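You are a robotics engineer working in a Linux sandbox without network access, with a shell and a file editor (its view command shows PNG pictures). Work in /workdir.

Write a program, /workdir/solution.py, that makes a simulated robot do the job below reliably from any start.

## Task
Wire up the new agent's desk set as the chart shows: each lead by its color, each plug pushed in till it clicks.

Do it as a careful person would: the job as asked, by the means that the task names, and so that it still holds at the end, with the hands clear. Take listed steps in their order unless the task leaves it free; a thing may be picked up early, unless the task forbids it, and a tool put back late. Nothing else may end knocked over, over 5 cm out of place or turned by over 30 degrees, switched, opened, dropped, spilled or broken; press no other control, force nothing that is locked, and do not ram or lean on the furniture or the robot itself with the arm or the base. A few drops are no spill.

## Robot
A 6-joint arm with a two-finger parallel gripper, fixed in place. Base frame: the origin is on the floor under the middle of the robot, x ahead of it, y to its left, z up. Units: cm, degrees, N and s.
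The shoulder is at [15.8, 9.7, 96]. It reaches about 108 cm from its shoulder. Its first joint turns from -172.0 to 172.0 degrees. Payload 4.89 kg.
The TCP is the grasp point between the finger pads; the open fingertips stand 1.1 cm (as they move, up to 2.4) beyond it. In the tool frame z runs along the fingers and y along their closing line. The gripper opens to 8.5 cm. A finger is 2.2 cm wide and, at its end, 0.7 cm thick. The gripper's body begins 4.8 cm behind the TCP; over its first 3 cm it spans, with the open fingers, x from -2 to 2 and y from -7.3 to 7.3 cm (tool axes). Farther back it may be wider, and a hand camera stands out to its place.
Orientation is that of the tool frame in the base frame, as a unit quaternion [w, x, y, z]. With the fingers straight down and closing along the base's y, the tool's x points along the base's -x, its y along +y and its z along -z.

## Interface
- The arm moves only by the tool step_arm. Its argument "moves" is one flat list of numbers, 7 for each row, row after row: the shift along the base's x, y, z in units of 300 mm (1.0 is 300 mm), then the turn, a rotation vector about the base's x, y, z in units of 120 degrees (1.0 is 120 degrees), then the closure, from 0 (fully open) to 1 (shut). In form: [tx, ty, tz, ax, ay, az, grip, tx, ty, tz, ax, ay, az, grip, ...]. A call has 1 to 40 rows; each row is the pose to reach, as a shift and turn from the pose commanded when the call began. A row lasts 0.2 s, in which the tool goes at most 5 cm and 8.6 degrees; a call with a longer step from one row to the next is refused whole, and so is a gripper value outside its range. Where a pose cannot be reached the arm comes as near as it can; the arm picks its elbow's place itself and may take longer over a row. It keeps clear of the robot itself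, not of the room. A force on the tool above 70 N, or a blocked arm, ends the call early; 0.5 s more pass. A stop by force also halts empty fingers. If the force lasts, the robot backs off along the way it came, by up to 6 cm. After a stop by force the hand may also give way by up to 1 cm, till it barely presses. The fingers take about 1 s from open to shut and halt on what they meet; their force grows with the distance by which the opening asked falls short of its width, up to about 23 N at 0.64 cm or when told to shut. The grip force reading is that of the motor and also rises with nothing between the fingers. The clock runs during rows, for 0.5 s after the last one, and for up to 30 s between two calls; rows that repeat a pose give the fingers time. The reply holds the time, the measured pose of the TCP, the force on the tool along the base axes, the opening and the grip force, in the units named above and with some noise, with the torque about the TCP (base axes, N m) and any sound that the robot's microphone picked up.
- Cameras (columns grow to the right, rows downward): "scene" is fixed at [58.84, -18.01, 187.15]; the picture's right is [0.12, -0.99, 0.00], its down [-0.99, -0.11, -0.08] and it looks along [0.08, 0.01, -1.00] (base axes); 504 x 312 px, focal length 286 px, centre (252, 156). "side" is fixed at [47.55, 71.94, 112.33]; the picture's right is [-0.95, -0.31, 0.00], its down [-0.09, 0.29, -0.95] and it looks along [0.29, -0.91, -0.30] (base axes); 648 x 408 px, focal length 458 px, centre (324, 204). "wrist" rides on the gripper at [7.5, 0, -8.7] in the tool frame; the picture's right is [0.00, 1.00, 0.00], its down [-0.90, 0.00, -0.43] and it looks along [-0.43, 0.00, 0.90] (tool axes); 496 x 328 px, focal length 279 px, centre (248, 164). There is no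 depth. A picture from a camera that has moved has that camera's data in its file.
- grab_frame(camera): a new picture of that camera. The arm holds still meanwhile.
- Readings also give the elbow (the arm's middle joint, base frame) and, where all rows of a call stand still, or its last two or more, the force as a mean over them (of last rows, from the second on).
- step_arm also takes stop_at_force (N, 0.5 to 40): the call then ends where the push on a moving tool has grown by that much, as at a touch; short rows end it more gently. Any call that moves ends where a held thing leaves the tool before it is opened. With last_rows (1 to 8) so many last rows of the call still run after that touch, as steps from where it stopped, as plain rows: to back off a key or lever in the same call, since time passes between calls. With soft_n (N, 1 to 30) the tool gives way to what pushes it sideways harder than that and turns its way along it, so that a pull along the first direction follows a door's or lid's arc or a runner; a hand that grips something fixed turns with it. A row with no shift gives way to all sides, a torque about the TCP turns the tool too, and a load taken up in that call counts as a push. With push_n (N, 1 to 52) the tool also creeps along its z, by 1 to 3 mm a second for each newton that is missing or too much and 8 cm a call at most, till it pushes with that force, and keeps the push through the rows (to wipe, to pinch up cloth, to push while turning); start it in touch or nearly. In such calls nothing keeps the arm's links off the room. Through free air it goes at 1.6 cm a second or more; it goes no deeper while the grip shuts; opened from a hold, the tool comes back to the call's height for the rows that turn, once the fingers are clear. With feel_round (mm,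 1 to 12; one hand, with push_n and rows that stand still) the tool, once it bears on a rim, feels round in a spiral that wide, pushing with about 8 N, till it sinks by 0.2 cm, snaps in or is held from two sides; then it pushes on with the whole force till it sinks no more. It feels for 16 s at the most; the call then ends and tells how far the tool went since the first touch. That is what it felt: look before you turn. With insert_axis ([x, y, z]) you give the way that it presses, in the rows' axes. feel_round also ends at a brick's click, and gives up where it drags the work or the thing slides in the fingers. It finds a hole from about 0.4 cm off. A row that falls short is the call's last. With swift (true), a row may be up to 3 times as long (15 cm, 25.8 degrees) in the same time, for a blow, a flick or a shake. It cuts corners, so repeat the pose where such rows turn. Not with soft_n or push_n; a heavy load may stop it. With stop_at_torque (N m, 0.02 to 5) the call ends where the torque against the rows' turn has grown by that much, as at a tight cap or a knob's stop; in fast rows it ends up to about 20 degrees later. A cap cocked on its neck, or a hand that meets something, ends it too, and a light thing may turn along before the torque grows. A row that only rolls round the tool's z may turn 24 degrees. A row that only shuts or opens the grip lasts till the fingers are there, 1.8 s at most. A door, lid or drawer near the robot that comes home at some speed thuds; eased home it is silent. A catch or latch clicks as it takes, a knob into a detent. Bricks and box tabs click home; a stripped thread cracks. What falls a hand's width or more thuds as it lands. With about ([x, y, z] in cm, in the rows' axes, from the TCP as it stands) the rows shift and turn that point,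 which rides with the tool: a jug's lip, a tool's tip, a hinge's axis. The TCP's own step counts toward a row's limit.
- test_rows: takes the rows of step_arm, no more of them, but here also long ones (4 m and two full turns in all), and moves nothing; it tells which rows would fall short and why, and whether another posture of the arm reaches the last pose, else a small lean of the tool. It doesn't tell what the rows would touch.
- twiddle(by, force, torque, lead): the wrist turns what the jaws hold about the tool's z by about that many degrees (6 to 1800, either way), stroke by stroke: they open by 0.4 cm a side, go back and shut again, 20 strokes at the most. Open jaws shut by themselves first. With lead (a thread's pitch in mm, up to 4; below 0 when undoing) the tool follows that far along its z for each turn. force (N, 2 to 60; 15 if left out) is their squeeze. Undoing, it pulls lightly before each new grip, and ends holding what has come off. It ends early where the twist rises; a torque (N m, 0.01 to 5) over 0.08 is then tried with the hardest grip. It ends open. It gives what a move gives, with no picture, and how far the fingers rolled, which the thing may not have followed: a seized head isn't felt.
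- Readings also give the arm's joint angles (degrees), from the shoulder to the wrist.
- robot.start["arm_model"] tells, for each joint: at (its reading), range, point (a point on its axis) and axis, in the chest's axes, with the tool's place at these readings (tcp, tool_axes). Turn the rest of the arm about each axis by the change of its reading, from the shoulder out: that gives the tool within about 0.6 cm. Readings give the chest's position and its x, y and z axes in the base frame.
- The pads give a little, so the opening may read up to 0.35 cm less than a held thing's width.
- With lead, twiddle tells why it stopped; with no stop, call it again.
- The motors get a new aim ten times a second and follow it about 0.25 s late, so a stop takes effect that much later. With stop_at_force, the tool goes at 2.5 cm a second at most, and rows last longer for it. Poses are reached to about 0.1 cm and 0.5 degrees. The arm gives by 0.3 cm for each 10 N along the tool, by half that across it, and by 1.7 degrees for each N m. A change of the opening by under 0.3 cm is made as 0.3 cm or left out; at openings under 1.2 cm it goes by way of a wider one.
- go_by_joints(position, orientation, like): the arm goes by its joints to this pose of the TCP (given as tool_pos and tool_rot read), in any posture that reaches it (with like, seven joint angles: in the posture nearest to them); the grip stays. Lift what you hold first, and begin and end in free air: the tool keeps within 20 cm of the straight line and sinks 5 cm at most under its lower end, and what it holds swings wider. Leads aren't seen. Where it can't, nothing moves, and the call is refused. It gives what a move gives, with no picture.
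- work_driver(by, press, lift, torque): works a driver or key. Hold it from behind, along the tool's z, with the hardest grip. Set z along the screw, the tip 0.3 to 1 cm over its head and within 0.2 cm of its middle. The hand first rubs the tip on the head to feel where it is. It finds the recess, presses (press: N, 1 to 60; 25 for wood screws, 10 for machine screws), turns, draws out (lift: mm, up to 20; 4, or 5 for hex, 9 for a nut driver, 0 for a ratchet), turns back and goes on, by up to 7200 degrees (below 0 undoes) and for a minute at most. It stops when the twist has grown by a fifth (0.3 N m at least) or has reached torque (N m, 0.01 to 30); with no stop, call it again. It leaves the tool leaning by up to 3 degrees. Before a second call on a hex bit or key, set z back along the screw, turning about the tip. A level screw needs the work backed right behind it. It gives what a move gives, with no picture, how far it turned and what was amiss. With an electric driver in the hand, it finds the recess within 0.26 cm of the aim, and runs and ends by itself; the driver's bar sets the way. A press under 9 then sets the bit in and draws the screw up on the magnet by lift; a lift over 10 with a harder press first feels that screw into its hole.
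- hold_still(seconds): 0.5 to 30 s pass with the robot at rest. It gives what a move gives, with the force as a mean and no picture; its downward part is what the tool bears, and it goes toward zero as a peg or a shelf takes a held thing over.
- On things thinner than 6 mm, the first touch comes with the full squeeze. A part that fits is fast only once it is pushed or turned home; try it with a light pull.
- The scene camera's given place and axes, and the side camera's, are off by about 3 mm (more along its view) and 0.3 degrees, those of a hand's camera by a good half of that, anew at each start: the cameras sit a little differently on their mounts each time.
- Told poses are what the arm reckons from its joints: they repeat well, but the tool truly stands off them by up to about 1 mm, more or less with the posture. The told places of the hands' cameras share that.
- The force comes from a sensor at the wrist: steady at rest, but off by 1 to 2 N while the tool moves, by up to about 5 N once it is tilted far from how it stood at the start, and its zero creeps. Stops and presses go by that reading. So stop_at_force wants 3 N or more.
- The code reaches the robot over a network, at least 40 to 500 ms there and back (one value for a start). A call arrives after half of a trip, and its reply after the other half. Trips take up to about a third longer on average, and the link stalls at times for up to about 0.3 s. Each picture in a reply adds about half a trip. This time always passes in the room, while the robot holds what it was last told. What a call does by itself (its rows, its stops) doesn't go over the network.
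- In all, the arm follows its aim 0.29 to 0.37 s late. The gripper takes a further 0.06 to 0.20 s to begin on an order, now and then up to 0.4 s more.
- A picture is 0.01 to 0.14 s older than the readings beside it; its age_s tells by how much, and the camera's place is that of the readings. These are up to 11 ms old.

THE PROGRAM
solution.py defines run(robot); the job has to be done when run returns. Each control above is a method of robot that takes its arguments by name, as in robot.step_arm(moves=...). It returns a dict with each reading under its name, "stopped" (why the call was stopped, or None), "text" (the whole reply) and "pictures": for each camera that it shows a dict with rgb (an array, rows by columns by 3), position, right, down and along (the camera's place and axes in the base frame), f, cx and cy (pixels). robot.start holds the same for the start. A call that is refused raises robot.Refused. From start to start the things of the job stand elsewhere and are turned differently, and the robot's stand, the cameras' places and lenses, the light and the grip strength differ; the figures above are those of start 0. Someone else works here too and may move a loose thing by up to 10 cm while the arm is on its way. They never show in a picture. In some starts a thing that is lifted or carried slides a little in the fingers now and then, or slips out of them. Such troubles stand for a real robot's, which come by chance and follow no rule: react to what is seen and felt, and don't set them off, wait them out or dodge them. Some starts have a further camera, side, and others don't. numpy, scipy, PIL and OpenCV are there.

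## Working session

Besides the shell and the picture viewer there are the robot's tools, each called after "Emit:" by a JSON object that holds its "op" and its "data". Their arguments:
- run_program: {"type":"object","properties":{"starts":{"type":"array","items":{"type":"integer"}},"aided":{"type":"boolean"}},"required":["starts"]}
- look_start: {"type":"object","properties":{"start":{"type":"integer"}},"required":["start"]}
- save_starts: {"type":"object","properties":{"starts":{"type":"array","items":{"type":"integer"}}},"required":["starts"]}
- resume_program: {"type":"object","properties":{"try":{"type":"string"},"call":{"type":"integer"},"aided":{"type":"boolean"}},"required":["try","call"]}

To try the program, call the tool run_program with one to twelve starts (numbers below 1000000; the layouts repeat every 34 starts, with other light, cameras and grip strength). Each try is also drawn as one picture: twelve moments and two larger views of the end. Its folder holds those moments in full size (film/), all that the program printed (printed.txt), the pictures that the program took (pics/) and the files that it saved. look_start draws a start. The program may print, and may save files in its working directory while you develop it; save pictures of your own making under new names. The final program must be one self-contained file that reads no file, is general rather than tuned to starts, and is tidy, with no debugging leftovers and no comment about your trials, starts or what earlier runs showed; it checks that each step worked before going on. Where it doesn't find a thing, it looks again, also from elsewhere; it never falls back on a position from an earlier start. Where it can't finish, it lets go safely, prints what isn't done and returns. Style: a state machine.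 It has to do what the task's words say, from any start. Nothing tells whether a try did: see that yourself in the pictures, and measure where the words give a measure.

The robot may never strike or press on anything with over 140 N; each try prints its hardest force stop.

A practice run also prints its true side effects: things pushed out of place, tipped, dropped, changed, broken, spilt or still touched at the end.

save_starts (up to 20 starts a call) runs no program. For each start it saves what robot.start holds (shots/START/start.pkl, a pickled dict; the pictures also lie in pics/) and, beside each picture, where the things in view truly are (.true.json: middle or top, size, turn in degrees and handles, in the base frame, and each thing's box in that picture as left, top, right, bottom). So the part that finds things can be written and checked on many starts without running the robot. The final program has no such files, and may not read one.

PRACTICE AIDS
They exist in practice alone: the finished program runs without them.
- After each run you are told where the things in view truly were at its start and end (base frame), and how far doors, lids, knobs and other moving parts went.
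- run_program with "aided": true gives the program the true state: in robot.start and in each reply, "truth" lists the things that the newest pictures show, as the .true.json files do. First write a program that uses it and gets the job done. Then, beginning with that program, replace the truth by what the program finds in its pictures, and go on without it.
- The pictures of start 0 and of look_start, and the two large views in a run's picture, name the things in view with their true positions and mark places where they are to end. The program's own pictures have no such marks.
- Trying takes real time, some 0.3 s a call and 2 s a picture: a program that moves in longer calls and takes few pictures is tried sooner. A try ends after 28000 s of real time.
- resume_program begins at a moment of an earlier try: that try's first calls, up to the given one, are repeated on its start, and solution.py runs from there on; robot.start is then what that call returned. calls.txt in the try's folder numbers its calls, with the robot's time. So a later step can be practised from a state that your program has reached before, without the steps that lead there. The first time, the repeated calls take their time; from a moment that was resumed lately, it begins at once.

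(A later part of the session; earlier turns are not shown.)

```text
                                                                                                                                                                                                                                                                                                                                                                                                                                                                                                                                                                                                                                                                                                                                                                                                                                                                                                                                                                                                                                                                                                                                                                                                                                                                                                                                                                                                                                                                                                                                                                                                                                                                                                                                                                                                                                                                                                                                                                                                                                                                                                                                                                                                                                                                                                                                                                                                                           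                                   
SUMMARY t=753 plugged 12 {'make_room': 3, 'inspect': 13, 'grasp': 13, 'draw_out': 1, 'carry': 12, 'find_hole': 12, 'lay_down': 1} []

start 2: the program ran to its end; ended at 670 s after 374 calls; force stops 0; side effects: none; picture: runs/010_start2/film.png
truly, at the start (base frame, cm): red lead middle [62.1, 2.9, 74.3]; red plug middle [73.7, 3.1, 74.5], turned -104.0 degrees; red plug middle [72.3, -2.7, 74.5], turned -104.0 degrees; green lead middle [63.2, 22.9, 74.3]; green plug middle [74.4, 20.0, 74.5], turned -119.0 degrees; green plug middle [71.5, 14.8, 74.5], turned -119.0 degrees; blue lead middle [54.9, -29.0, 74.3]; blue plug middle [65.1, -23.6, 74.7], turned -77.0 degrees; blue plug middle [66.5, -29.4, 74.6], turned -77.0 degrees; yellow lead middle [65.6, -23.9, 74.3]; yellow plug middle [72.9, -14.9, 74.6], turned -54.0 degrees; yellow plug middle [76.4, -19.7, 74.6], turned -54.0 degrees; purple lead middle [55.4, -58.6, 74.3]; purple plug middle [63.3, -50.5, 74.5], turned -60.0 degrees; purple plug middle [66.3, -55.7, 74.5], turned -60.0 degrees; orange lead middle [60.4, -36.9, 74.3]
truly, at the end (base frame, cm): red lead middle [69.5, 13.9, 75.7]; red plug middle [80.3, 16.5, 77.3], turned -90.0 degrees; red plug middle [80.3, 8.7, 77.3], turned -90.0 degrees; green lead middle [69.3, -0.6, 75.7]; green plug middle [80.3, 3.3, 77.3], turned -90.0 degrees; green plug middle [80.3, -4.5, 77.3], turned -90.0 degrees; blue lead middle [69.7, -18.0, 75.8]; blue plug middle [80.3, -10.5, 77.3], turned -90.0 degrees; blue plug middle [80.3, -25.5, 77.3], turned -90.0 degrees; yellow lead middle [70.0, -25.1, 75.7]; yellow plug middle [80.3, -16.5, 77.3], turned -90.0 degrees; yellow plug middle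 [80.3, -34.0, 77.3], turned -90.0 degrees; purple lead middle [69.6, -46.9, 75.8]; purple plug middle [80.1, -40.0, 77.3], turned -90.0 degrees; purple plug middle [80.1, -53.8, 77.3], turned -90.0 degrees; orange lead middle [69.8, -54.1, 75.7]
                                                                                                                                                                                                                                                                                                                                                                                                                                                                                                                                                                                                                                                                                                                                                                                                                                                                                                                                                                                                                                                                                                                                                                                                                                                                                                                                                                                                                                                                                                                                                                                                                                                                                                                                                                                                                                                                                                                                                                                                                                                                                                                                                                                                                                         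                                                                                                                                                                                                                                                   
SUMMARY t=669 plugged 12 {'make_room': 4, 'inspect': 12, 'grasp': 12, 'carry': 12, 'find_hole': 12} []

start 3: the program ran to its end; ended at 784 s after 731 calls; force stops 0; side effects: none; picture: runs/010_start3/film.png
truly, at the start (base frame, cm): red lead middle [59.3, -19.0, 74.3]; red plug middle [70.3, -15.2, 74.5], turned -86.0 degrees; red plug middle [70.7, -21.2, 74.5], turned -86.0 degrees; green lead middle [61.6, 0.9, 74.3]; green plug middle [72.2, 5.5, 74.5], turned -82.0 degrees; green plug middle [73.1, -0.4, 74.5], turned -82.0 degrees; blue lead middle [57.0, -44.5, 74.3]; blue plug middle [66.9, -38.5, 74.6], turned -74.0 degrees; blue plug middle [68.6, -44.2, 74.6], turned -74.0 degrees; yellow lead middle [62.1, -30.4, 74.3]; yellow plug middle [73.4, -28.2, 74.6], turned -94.0 degrees; yellow plug middle [73.0, -34.2, 74.6], turned -94.0 degrees; purple lead middle [52.8, -69.7, 74.3]; purple plug middle [60.9, -61.7, 74.5], turned -61.0 degrees; purple plug middle [63.8, -66.9, 74.5], turned -61.0 degrees; orange lead middle [58.1, -53.7, 74.3]
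truly, at the end (base frame, cm): red lead middle [69.3, 2.6, 75.8]; red plug middle [80.4, 6.5, 77.3], turned -90.0 degrees; red plug middle [80.3, -1.3, 77.3], turned -90.0 degrees; green lead middle [69.4, -11.3, 75.8]; green plug middle [80.3, -6.7, 77.3], turned -90.0 degrees; green plug middle [80.3, -14.5, 77.3], turned -90.0 degrees; blue lead middle [69.6, -27.9, 75.8]; blue plug middle [80.3, -20.6, 77.3], turned -90.0 degrees; blue plug middle [80.2, -35.5, 77.3], turned -90.0 degrees; yellow lead middle [70.0, -35.3, 75.7]; yellow plug middle [80.3, -26.6, 77.3], turned -90.0 degrees; yellow plug middle [80.3, -44.1, 77.3], turned -90.0 degrees; purple lead middle [69.5, -57.0, 76.1]; purple plug middle [80.1, -50.1, 77.3], turned -90.0 degrees; purple plug middle [80.1, -63.9, 77.4], turned -90.0 degrees; orange lead middle [49.3, -53.7, 74.1]
                                                                                                                                                                                                                                                                                                                                                                                                                                                                                                                                                                                                                                                                                                                                                                                                                                                                                                                                                                                                                                                                                                                                                                                                                                                                                                                                                                                                                                                                                                                                                                                         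                                                                                                                                                                                                                                                                                                                                                                                                                                                                                                                                                                                                                                                                                                                                                                                                                                                                                                   
SUMMARY t=784 plugged 10 {'make_room': 4, 'inspect': 20, 'grasp': 10, 'carry': 10, 'find_hole': 10} []

start 4: the program ran to its end; ended at 661 s after 406 calls; force stops 0; side effects: none; picture: runs/010_start4/film.png
truly, at the start (base frame, cm): red lead middle [60.3, -11.9, 74.3]; red plug middle [70.6, -5.2, 74.5], turned -72.0 degrees; red plug middle [71.1, -11.6, 74.5], turned -66.0 degrees; green lead middle [56.5, 12.0, 74.3]; green plug middle [67.9, 9.9, 74.5], turned -115.0 degrees; green plug middle [65.3, 4.5, 74.5], turned -115.0 degrees; blue lead middle [55.9, -29.8, 74.3]; blue plug middle [65.7, -23.7, 74.6], turned -73.0 degrees; blue plug middle [67.4, -29.4, 74.6], turned -73.0 degrees; yellow lead middle [57.6, -19.0, 74.4]; yellow plug middle [66.0, -10.5, 74.6], turned -58.0 degrees; yellow plug middle [68.5, -16.2, 74.6], turned -59.0 degrees; purple lead middle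 [58.5, -60.7, 74.3]; purple plug middle [67.1, -53.2, 74.5], turned -64.0 degrees; purple plug middle [69.7, -58.6, 74.5], turned -64.0 degrees; orange lead middle [55.5, -47.9, 74.3]
truly, at the end (base frame, cm): red lead middle [64.3, 12.7, 75.8]; red plug middle [75.3, 16.5, 77.3], turned -90.0 degrees; red plug middle [75.3, 8.7, 77.3], turned -90.0 degrees; green lead middle [64.3, -1.0, 75.8]; green plug middle [75.3, 3.3, 77.3], turned -90.0 degrees; green plug middle [75.3, -4.5, 77.3], turned -90.0 degrees; blue lead middle [64.7, -18.0, 75.7]; blue plug middle [75.2, -10.5, 77.2], turned -90.0 degrees; blue plug middle [75.3, -25.5, 77.3], turned -90.0 degrees; yellow lead middle [65.0, -25.3, 75.7]; yellow plug middle [75.3, -16.5, 77.3], turned -90.0 degrees; yellow plug middle [75.3, -34.0, 77.3], turned -90.0 degrees; purple lead middle [64.6, -46.9, 75.7]; purple plug middle [75.1, -40.0, 77.3], turned -90.0 degrees; purple plug middle [75.1, -53.8, 77.3], turned -90.0 degrees; orange lead middle [64.8, -54.1, 75.8]
                                                                                                                                                                                                                                                                                                                                                                                                                                                                                                                                                                                                                                                                                                                                                                                                                                                                                                                                                                                                                                                                                                                                                                                                                                                                                                                                                                                                  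                                                                                                                                                                                                                                                                                                                                                                                                                                                                                                                                                                                                                                                                                                                                                                                                                                                                                                                                                                                                                                                            
SUMMARY t=661 plugged 12 {'make_room': 3, 'inspect': 13, 'grasp': 13, 'draw_out': 1, 'carry': 12, 'find_hole': 12, 'lay_down': 1} []

start 5: the program ran to its end; ended at 760 s after 421 calls; force stops 0; side effects: none; picture: runs/010_start5/film.png
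truly, at the start (base frame, cm): red lead middle [45.1, -10.8, 74.3]; red plug middle [56.6, -9.5, 74.5], turned -98.0 degrees; red plug middle [55.8, -15.4, 74.6], turned -98.0 degrees; green lead middle [50.0, 11.1, 74.3]; green plug middle [61.4, 8.9, 74.5], turned -116.0 degrees; green plug middle [58.7, 3.5, 74.5], turned -116.0 degrees; blue lead middle [52.3, -29.9, 74.3]; blue plug middle [63.8, -28.9, 74.6], turned -100.0 degrees; blue plug middle [62.7, -34.8, 74.6], turned -100.0 degrees; yellow lead middle [56.0, -17.8, 74.3]; yellow plug middle [67.2, -13.5, 74.6], turned -106.0 degrees; yellow plug middle [65.6, -19.3, 74.6], turned -106.0 degrees; purple lead middle [52.3, -62.3, 74.3]; purple plug middle [63.4, -59.7, 74.5], turned -93.0 degrees; purple plug middle [63.1, -65.7, 74.5], turned -93.0 degrees; orange lead middle [45.6, -45.0, 74.3]
truly, at the end (base frame, cm): red lead middle [59.3, 7.6, 75.8]; red plug middle [70.4, 11.5, 77.3], turned -90.0 degrees; red plug middle [70.3, 3.7, 77.3], turned -90.0 degrees; green lead middle [59.3, -5.7, 75.8]; green plug middle [70.4, -1.7, 77.3], turned -90.0 degrees; green plug middle [70.3, -9.5, 77.3], turned -90.0 degrees; blue lead middle [59.8, -22.3, 75.8]; blue plug middle [70.3, -15.5, 77.3], turned -90.0 degrees; blue plug middle [70.3, -30.5, 77.3], turned -90.0 degrees; yellow lead middle [60.6, -32.0, 75.7]; yellow plug middle [70.3, -21.5, 77.3], turned -90.0 degrees; yellow plug middle [70.3, -39.0, 77.3], turned -90.0 degrees; purple lead middle [59.6, -51.9, 75.8]; purple plug middle [70.1, -45.1, 77.3], turned -90.0 degrees; purple plug middle [70.1, -58.8, 77.3], turned -90.0 degrees; orange lead middle [59.8, -59.2, 75.8]
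                                                                                                                                                                                                                                                                                                                                                                                                                                                                                                                                                                                                                                                                                                                                                                                                                                                                                                                                                                                                                                                                                                                                                                                                                                                                                                                                                                                                                                                                                                                                                                                                                                                                                                                                                                                                                                                                                                                                                                                                                                                                                                                                                                                                                                                                                                                                                                                                                                                                                            
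SUMMARY t=760 plugged 12 {'make_room': 4, 'inspect': 12, 'grasp': 12, 'carry': 12, 'find_hole': 12} []

start 6: the program ran to its end; ended at 671 s after 383 calls; force stops 0; side effects: none; picture: runs/010_start6/film.png
truly, at the start (base frame, cm): red lead middle [49.4, -7.7, 74.3]; red plug middle [60.3, -3.7, 74.5], turned -85.0 degrees; red plug middle [60.9, -9.7, 74.5], turned -85.0 degrees; green lead middle [46.6, 7.3, 74.3]; green plug middle [57.7, 11.0, 74.5], turned -87.0 degrees; green plug middle [58.0, 5.0, 74.5], turned -87.0 degrees; blue lead middle [51.0, -32.2, 74.3]; blue plug middle [62.6, -31.9, 74.6], turned -102.0 degrees; blue plug middle [61.1, -37.8, 74.6], turned -107.0 degrees; yellow lead middle [53.6, -24.4, 74.3]; yellow plug middle [64.8, -20.9, 74.6], turned -85.0 degrees; yellow plug middle [64.7, -26.8, 74.6], turned -89.0 degrees; purple lead middle [53.0, -62.6, 74.3]; purple plug middle [64.2, -64.7, 74.5], turned -116.0 degrees; purple plug middle [61.5, -70.1, 74.5], turned -116.0 degrees; orange lead middle [49.3, -46.3, 74.3]
truly, at the end (base frame, cm): red lead middle [59.3, 7.5, 75.8]; red plug middle [70.4, 11.5, 77.3], turned -90.0 degrees; red plug middle [70.3, 3.7, 77.3], turned -90.0 degrees; green lead middle [59.3, -5.8, 75.8]; green plug middle [70.3, -1.7, 77.3], turned -90.0 degrees; green plug middle [70.3, -9.5, 77.3], turned -90.0 degrees; blue lead middle [59.6, -23.0, 75.6]; blue plug middle [70.3, -15.5, 77.3], turned -90.0 degrees; blue plug middle [70.2, -30.5, 77.2], turned -90.0 degrees; yellow lead middle [59.9, -30.3, 75.8]; yellow plug middle [70.3, -21.5, 77.3], turned -90.0 degrees; yellow plug middle [70.3, -39.0, 77.3], turned -90.0 degrees; purple lead middle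 [59.6, -51.9, 75.8]; purple plug middle [70.1, -45.1, 77.3], turned -90.0 degrees; purple plug middle [70.1, -58.8, 77.3], turned -90.0 degrees; orange lead middle [59.8, -59.2, 75.8]
                                                                                                                                                                                                                                                                                                                                                                                                                                                                                                                                                                                                                                                                                                                                                                                                                                                                                                                                                                                                                                                                                                                                                                                                                                                                                                                                                                                                                                                                                                                                                                                                                                                                                                                                                                                                                                                                                                                                                                                                                                                                                                                                                                                                                                                                                                       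                                                                                                                                                       
SUMMARY t=671 plugged 12 {'make_room': 3, 'inspect': 13, 'grasp': 13, 'draw_out': 1, 'carry': 12, 'find_hole': 12, 'lay_down': 1} []

start 7: the program ran to its end; ended at 648 s after 370 calls; force stops 0; side effects: none; picture: runs/010_start7/film.png
truly, at the start (base frame, cm): red lead middle [45.3, -0.6, 74.3]; red plug middle [56.9, -0.3, 74.5], turned -104.0 degrees; red plug middle [55.5, -6.2, 74.5], turned -104.0 degrees; green lead middle [49.9, 17.9, 74.3]; green plug middle [57.9, 26.3, 74.5], turned -58.0 degrees; green plug middle [61.0, 21.2, 74.5], turned -58.0 degrees; blue lead middle [55.1, -14.8, 74.3]; blue plug middle [65.9, -18.7, 74.6], turned -125.0 degrees; blue plug middle [62.5, -23.7, 74.6], turned -125.0 degrees; yellow lead middle [54.0, -9.1, 74.7]; yellow plug middle [64.5, -5.1, 74.6], turned -82.0 degrees; yellow plug middle [65.4, -11.0, 74.6], turned -82.0 degrees; purple lead middle [51.4, -50.2, 74.3]; purple plug middle [60.2, -43.0, 74.5], turned -66.0 degrees; purple plug middle [62.6, -48.4, 74.5], turned -66.0 degrees; orange lead middle [56.0, -30.2, 74.3]
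truly, at the end (base frame, cm): red lead middle [64.4, 15.6, 77.2]; red plug middle [70.3, 26.5, 77.3], turned -89.0 degrees; red plug middle [70.3, 18.6, 77.3], turned -88.0 degrees; green lead middle [59.4, 9.8, 75.5]; green plug middle [70.3, 13.3, 77.3], turned -90.0 degrees; green plug middle [70.3, 5.5, 77.3], turned -90.0 degrees; blue lead middle [59.7, -8.0, 75.6]; blue plug middle [70.3, -0.5, 77.3], turned -90.0 degrees; blue plug middle [70.3, -15.5, 77.3], turned -90.0 degrees; yellow lead middle [64.5, -7.2, 77.4]; yellow plug middle [58.6, 4.9, 75.0], turned -64.0 degrees; yellow plug middle [70.3, -24.0, 77.3], turned -90.0 degrees; purple lead middle [59.6, -36.8, 75.8]; purple plug middle [70.1, -30.0, 77.3], turned -90.0 degrees; purple plug middle [70.1, -43.8, 77.3], turned -90.0 degrees; orange lead middle [59.8, -44.1, 75.8]
                                                                                                                                                                                                                                                                                                                                                                                                                                                                                                                                                                                                                                                                                                                                                                                                                                                                                                                                                                                                                                                                                                                                                                                                                                                                                                                                                                                                                                                                                                                                                                                                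                                                                                                                                                                                                                                                                                                                                                                                                                                                                                                                                                                                                                                                                                                                                                                                                                                                                               
SUMMARY t=648 plugged 11 {'make_room': 1, 'inspect': 12, 'grasp': 12, 'carry': 11, 'find_hole': 11, 'regrip': 1} []

start 9: the program ran to its end; ended at 652 s after 382 calls; force stops 0; side effects: none; picture: runs/010_start9/film.png
truly, at the start (base frame, cm): red lead middle [57.2, -11.1, 74.3]; red plug middle [67.3, -5.2, 74.5], turned -75.0 degrees; red plug middle [68.9, -11.0, 74.5], turned -75.0 degrees; green lead middle [53.5, 5.5, 74.3]; green plug middle [64.8, 8.3, 74.5], turned -91.0 degrees; green plug middle [64.6, 2.3, 74.5], turned -91.0 degrees; blue lead middle [57.8, -41.0, 74.3]; blue plug middle [66.0, -32.8, 74.6], turned -60.0 degrees; blue plug middle [69.0, -38.0, 74.6], turned -60.0 degrees; yellow lead middle [55.7, -23.1, 74.3]; yellow plug middle [67.1, -21.4, 74.6], turned -97.0 degrees; yellow plug middle [66.4, -27.4, 74.6], turned -97.0 degrees; purple lead middle [59.4, -70.8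, 74.3]; purple plug middle [69.0, -64.7, 74.5], turned -73.0 degrees; purple plug middle [70.7, -70.4, 74.5], turned -73.0 degrees; orange lead middle [56.7, -54.3, 74.3]
truly, at the end (base frame, cm): red lead middle [64.3, 7.7, 75.8]; red plug middle [75.3, 11.5, 77.3], turned -90.0 degrees; red plug middle [75.3, 3.7, 77.3], turned -90.0 degrees; green lead middle [64.3, -5.8, 75.7]; green plug middle [75.3, -1.7, 77.3], turned -90.0 degrees; green plug middle [75.3, -9.5, 77.3], turned -90.0 degrees; blue lead middle [64.7, -23.0, 75.7]; blue plug middle [75.3, -15.5, 77.3], turned -90.0 degrees; blue plug middle [75.3, -30.5, 77.3], turned -90.0 degrees; yellow lead middle [64.9, -30.3, 75.8]; yellow plug middle [75.3, -21.5, 77.3], turned -90.0 degrees; yellow plug middle [75.3, -39.0, 77.3], turned -90.0 degrees; purple lead middle [64.5, -51.9, 75.7]; purple plug middle [75.1, -45.0, 77.3], turned -90.0 degrees; purple plug middle [75.0, -58.8, 77.3], turned -90.0 degrees; orange lead middle [64.8, -59.1, 75.8]
                                                                                                                                                                                                                                                                                                                                                                                                                                                                                                                                                                                                                                                                                                                                                                                                                                                                                                                                                                                                                                                                                                                                                                                                                                                                                                                                                                                                               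                                                                                                                                                                                                                                                                                                                                                                                                                                                                                                                                                                                                                                                                                                                                                                                                                                                                                                                                                                                                                                               
SUMMARY t=652 plugged 12 {'make_room': 3, 'inspect': 13, 'grasp': 13, 'draw_out': 1, 'carry': 12, 'find_hole': 12, 'lay_down': 1} []

start 10: the program ran to its end; ended at 748 s after 424 calls; force stops 0; side effects: none; picture: runs/010_start10/film.png
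truly, at the start (base frame, cm): red lead middle [59.3, 0.5, 74.3]; red plug middle [68.8, 7.2, 74.5], turned -69.0 degrees; red plug middle [70.8, 1.6, 74.5], turned -70.0 degrees; green lead middle [57.9, 29.3, 74.3]; green plug middle [69.3, 27.3, 74.5], turned -115.0 degrees; green plug middle [66.8, 21.9, 74.5], turned -115.0 degrees; blue lead middle [51.7, -19.8, 74.3]; blue plug middle [62.1, -14.6, 74.6], turned -79.0 degrees; blue plug middle [63.2, -20.5, 74.6], turned -79.0 degrees; yellow lead middle [56.4, -5.3, 74.5]; yellow plug middle [68.5, -4.7, 74.6], turned -99.0 degrees; yellow plug middle [66.0, -10.4, 74.6], turned -98.0 degrees; purple lead middle [59.3, -55.6, 74.3]; purple plug middle [66.8, -47.1, 74.5], turned -57.0 degrees; purple plug middle [70.1, -52.1, 74.5], turned -57.0 degrees; orange lead middle [56.4, -41.5, 74.3]
truly, at the end (base frame, cm): red lead middle [64.3, 22.6, 75.8]; red plug middle [75.3, 26.5, 77.3], turned -90.0 degrees; red plug middle [75.3, 18.7, 77.3], turned -90.0 degrees; green lead middle [64.3, 9.3, 75.8]; green plug middle [75.3, 13.3, 77.3], turned -90.0 degrees; green plug middle [75.3, 5.5, 77.3], turned -90.0 degrees; blue lead middle [64.7, -7.9, 75.8]; blue plug middle [75.3, -0.5, 77.3], turned -90.0 degrees; blue plug middle [75.3, -15.5, 77.3], turned -90.0 degrees; yellow lead middle [65.0, -15.3, 75.7]; yellow plug middle [75.3, -6.5, 77.3], turned -90.0 degrees; yellow plug middle [75.3, -24.0, 77.3], turned -90.0 degrees; purple lead middle [64.6, -36.8, 75.7]; purple plug middle [75.1, -30.0, 77.3], turned -90.0 degrees; purple plug middle [75.1, -43.8, 77.3], turned -90.0 degrees; orange lead middle [64.8, -44.1, 75.8]
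                                                                                                                                                                                                                                                                                                                                                                                                                                                                                                                                                                                                                                                                                                                                                                                                                                                                                                                                                                                                                                                                                                                                                                                                                                                                                                                                                                                                                                                                                                                                                                                                                                                                                                                                                                                                                                                                                                                                                                                                                                                                                                                                                                                                                                                                                                                                                                                                                                                              
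SUMMARY t=748 plugged 12 {'make_room': 3, 'inspect': 14, 'grasp': 14, 'draw_out': 2, 'carry': 12, 'find_hole': 12, 'lay_down': 2} []

start 11: the program ran to its end; ended at 670 s after 401 calls; force stops 0; side effects: none; picture: runs/010_start11/film.png
truly, at the start (base frame, cm): red lead middle [60.7, -6.7, 74.3]; red plug middle [71.9, -3.9, 74.5], turned -91.0 degrees; red plug middle [71.8, -9.9, 74.5], turned -91.0 degrees; green lead middle [63.9, 11.0, 74.3]; green plug middle [75.5, 10.6, 74.5], turned -107.0 degrees; green plug middle [73.8, 4.8, 74.5], turned -107.0 degrees; blue lead middle [54.9, -30.7, 74.4]; blue plug middle [63.8, -23.2, 74.7], turned -65.0 degrees; blue plug middle [66.3, -28.7, 74.6], turned -65.0 degrees; yellow lead middle [61.1, -23.0, 74.3]; yellow plug middle [69.4, -14.9, 74.6], turned -61.0 degrees; yellow plug middle [72.3, -20.2, 74.6], turned -61.0 degrees; purple lead middle [51.9, -52.4, 74.2]; purple plug middle [63.0, -50.3, 74.5], turned -95.0 degrees; purple plug middle [62.5, -56.3, 74.5], turned -95.0 degrees; orange lead middle [64.1, -39.0, 74.3]
truly, at the end (base frame, cm): red lead middle [69.3, 12.5, 75.7]; red plug middle [80.4, 16.5, 77.3], turned -90.0 degrees; red plug middle [80.3, 8.7, 77.3], turned -90.0 degrees; green lead middle [69.4, -1.2, 75.8]; green plug middle [80.3, 3.3, 77.3], turned -90.0 degrees; green plug middle [80.3, -4.5, 77.3], turned -90.0 degrees; blue lead middle [69.7, -17.9, 75.8]; blue plug middle [80.3, -10.5, 77.3], turned -90.0 degrees; blue plug middle [80.3, -25.5, 77.3], turned -90.0 degrees; yellow lead middle [70.0, -25.2, 75.7]; yellow plug middle [80.3, -16.5, 77.3], turned -90.0 degrees; yellow plug middle [80.3, -34.0, 77.3], turned -90.0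 degrees; purple lead middle [69.6, -46.8, 75.8]; purple plug middle [80.1, -40.0, 77.3], turned -90.0 degrees; purple plug middle [80.1, -53.8, 77.3], turned -90.0 degrees; orange lead middle [69.8, -54.1, 75.7]
                                                                                                                                                                                                                                                                                                                                                                                                                                                                                                                                                                                                                                                                                                                                                                                                                                                                                                                                                                                                                                                                                                                                                                                                                                                                                                                                                                                                                                                                                                                                                                                                                                                                                                                                                                                                                                                                                                                                                                                                                                                                                                                                                                                                                                                                           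                                                                                                                                                                                                                 
SUMMARY t=670 plugged 12 {'make_room': 4, 'inspect': 12, 'grasp': 12, 'carry': 12, 'find_hole': 12} []
```

```bash
cd /workdir; python ir.py 010
```

```text
1 t=686 plugged 12  long surveys 10 | 
2 t=669 plugged 12  long surveys 0 | #29 pur(-18.3 -32.9 -79 f0.91) c2.3 | #58 blu(-15.7 2.4 -11 f0.87) c1.8
3 t=784 plugged 10  long surveys 0 | #14 ora(-12.4 -20.6 2 f0.92) NOT TAKEN | #18 ora(-12.4 -20.6 2 f0.92) NOT TAKEN | #22 ora(-12.3 -20.6 2 f0.91) NOT TAKEN | #26 ora(-12.4 -20.6 2 f0.91) NOT TAKEN | #30 ora(-12.4 -20.5 3 f0.91) NOT TAKEN | #34 ora(-12.3 -20.5 2 f0.92) NOT TAKEN | #38 ora(-12.4 -20.6 3 f0.92) NOT TAKEN | #42 ora(-12.4 -20.6 2 f0.91) NOT TAKEN | #46 ora(-12.4 -20.5 2 f0.91) NOT TAKEN | #50 ora(-12.4 -20.6 2 f0.91) NOT TAKEN | Not done: the orange lead is not in the computer USB 2 port. | Not done: the orange lead is not in the reader USB port.
4 t=661 plugged 12  long surveys 0 | #19 yel(-12.6 12.4 56 f0.86) c2.2 | #63 gre(-20.9 39.5 81 f0.92) c2.5 | #66 ora(-20.0 -21.2 21 f0.92) CORD
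5 t=760 plugged 12  long surveys 4 | #46 gre(-19.0 42.8 78 f0.93) c2.1
6 t=671 plugged 12  long surveys 0 | #29 gre(-19.4 41.5 64 f0.91) c2.5 | #48 rim x1 | #57 yel(-18.9 7.7 19 f0.78) CORD | #62 yel(-20.0 9.3 84 f0.90) c2.3
7 t=648 plugged 11  long surveys 0 | #24 red(-17.6 12.3 -92 f0.84) c2.0 | #37 yel(-11.8 16.9 -75 f0.90) c1.6 | #43 yel(-8.4 16.8 -82 f0.47) c1.7 | #43 yel(-8.4 16.8 -82 f0.47) GRASPFAIL tipz 0.50 w 2.67  | #71 t620 REGRIP after check_ports | Not done: the yellow lead is not in the phone PC port.
9 t=652 plugged 12  long surveys 0 | #29 gre(-20.8 40.2 87 f0.94) c2.6 | #47 ora(-20.2 -19.7 84 f0.85) c2.2 | #57 yel(-19.5 7.6 7 f0.79) CORD | #62 yel(-20.1 10.0 84 f0.89) c1.9
10 t=748 plugged 12  long surveys 0 | #37 ora(-20.1 -24.8 21 f0.93) CORD | #46 ora(-20.6 -21.4 84 f0.88) c2.3 | #67 blu(-19.7 -3.4 -4 f0.91) CORD
11 t=670 plugged 12  long surveys 0 | #52 gre(-20.6 39.4 81 f0.94) c2.6 | #58 blu(-15.9 1.6 -8 f0.90) c1.8 | #70 rim x1
14 t=744 plugged 12  long surveys 2 | #72 blu(-21.1 3.4 2 f0.78) CORD | #77 blu(-19.6 1.9 -119 f0.91) c2.2
31 t=753 plugged 12  long surveys 2 | #32 pur(-20.4 -31.9 8 f0.81) CORD
```

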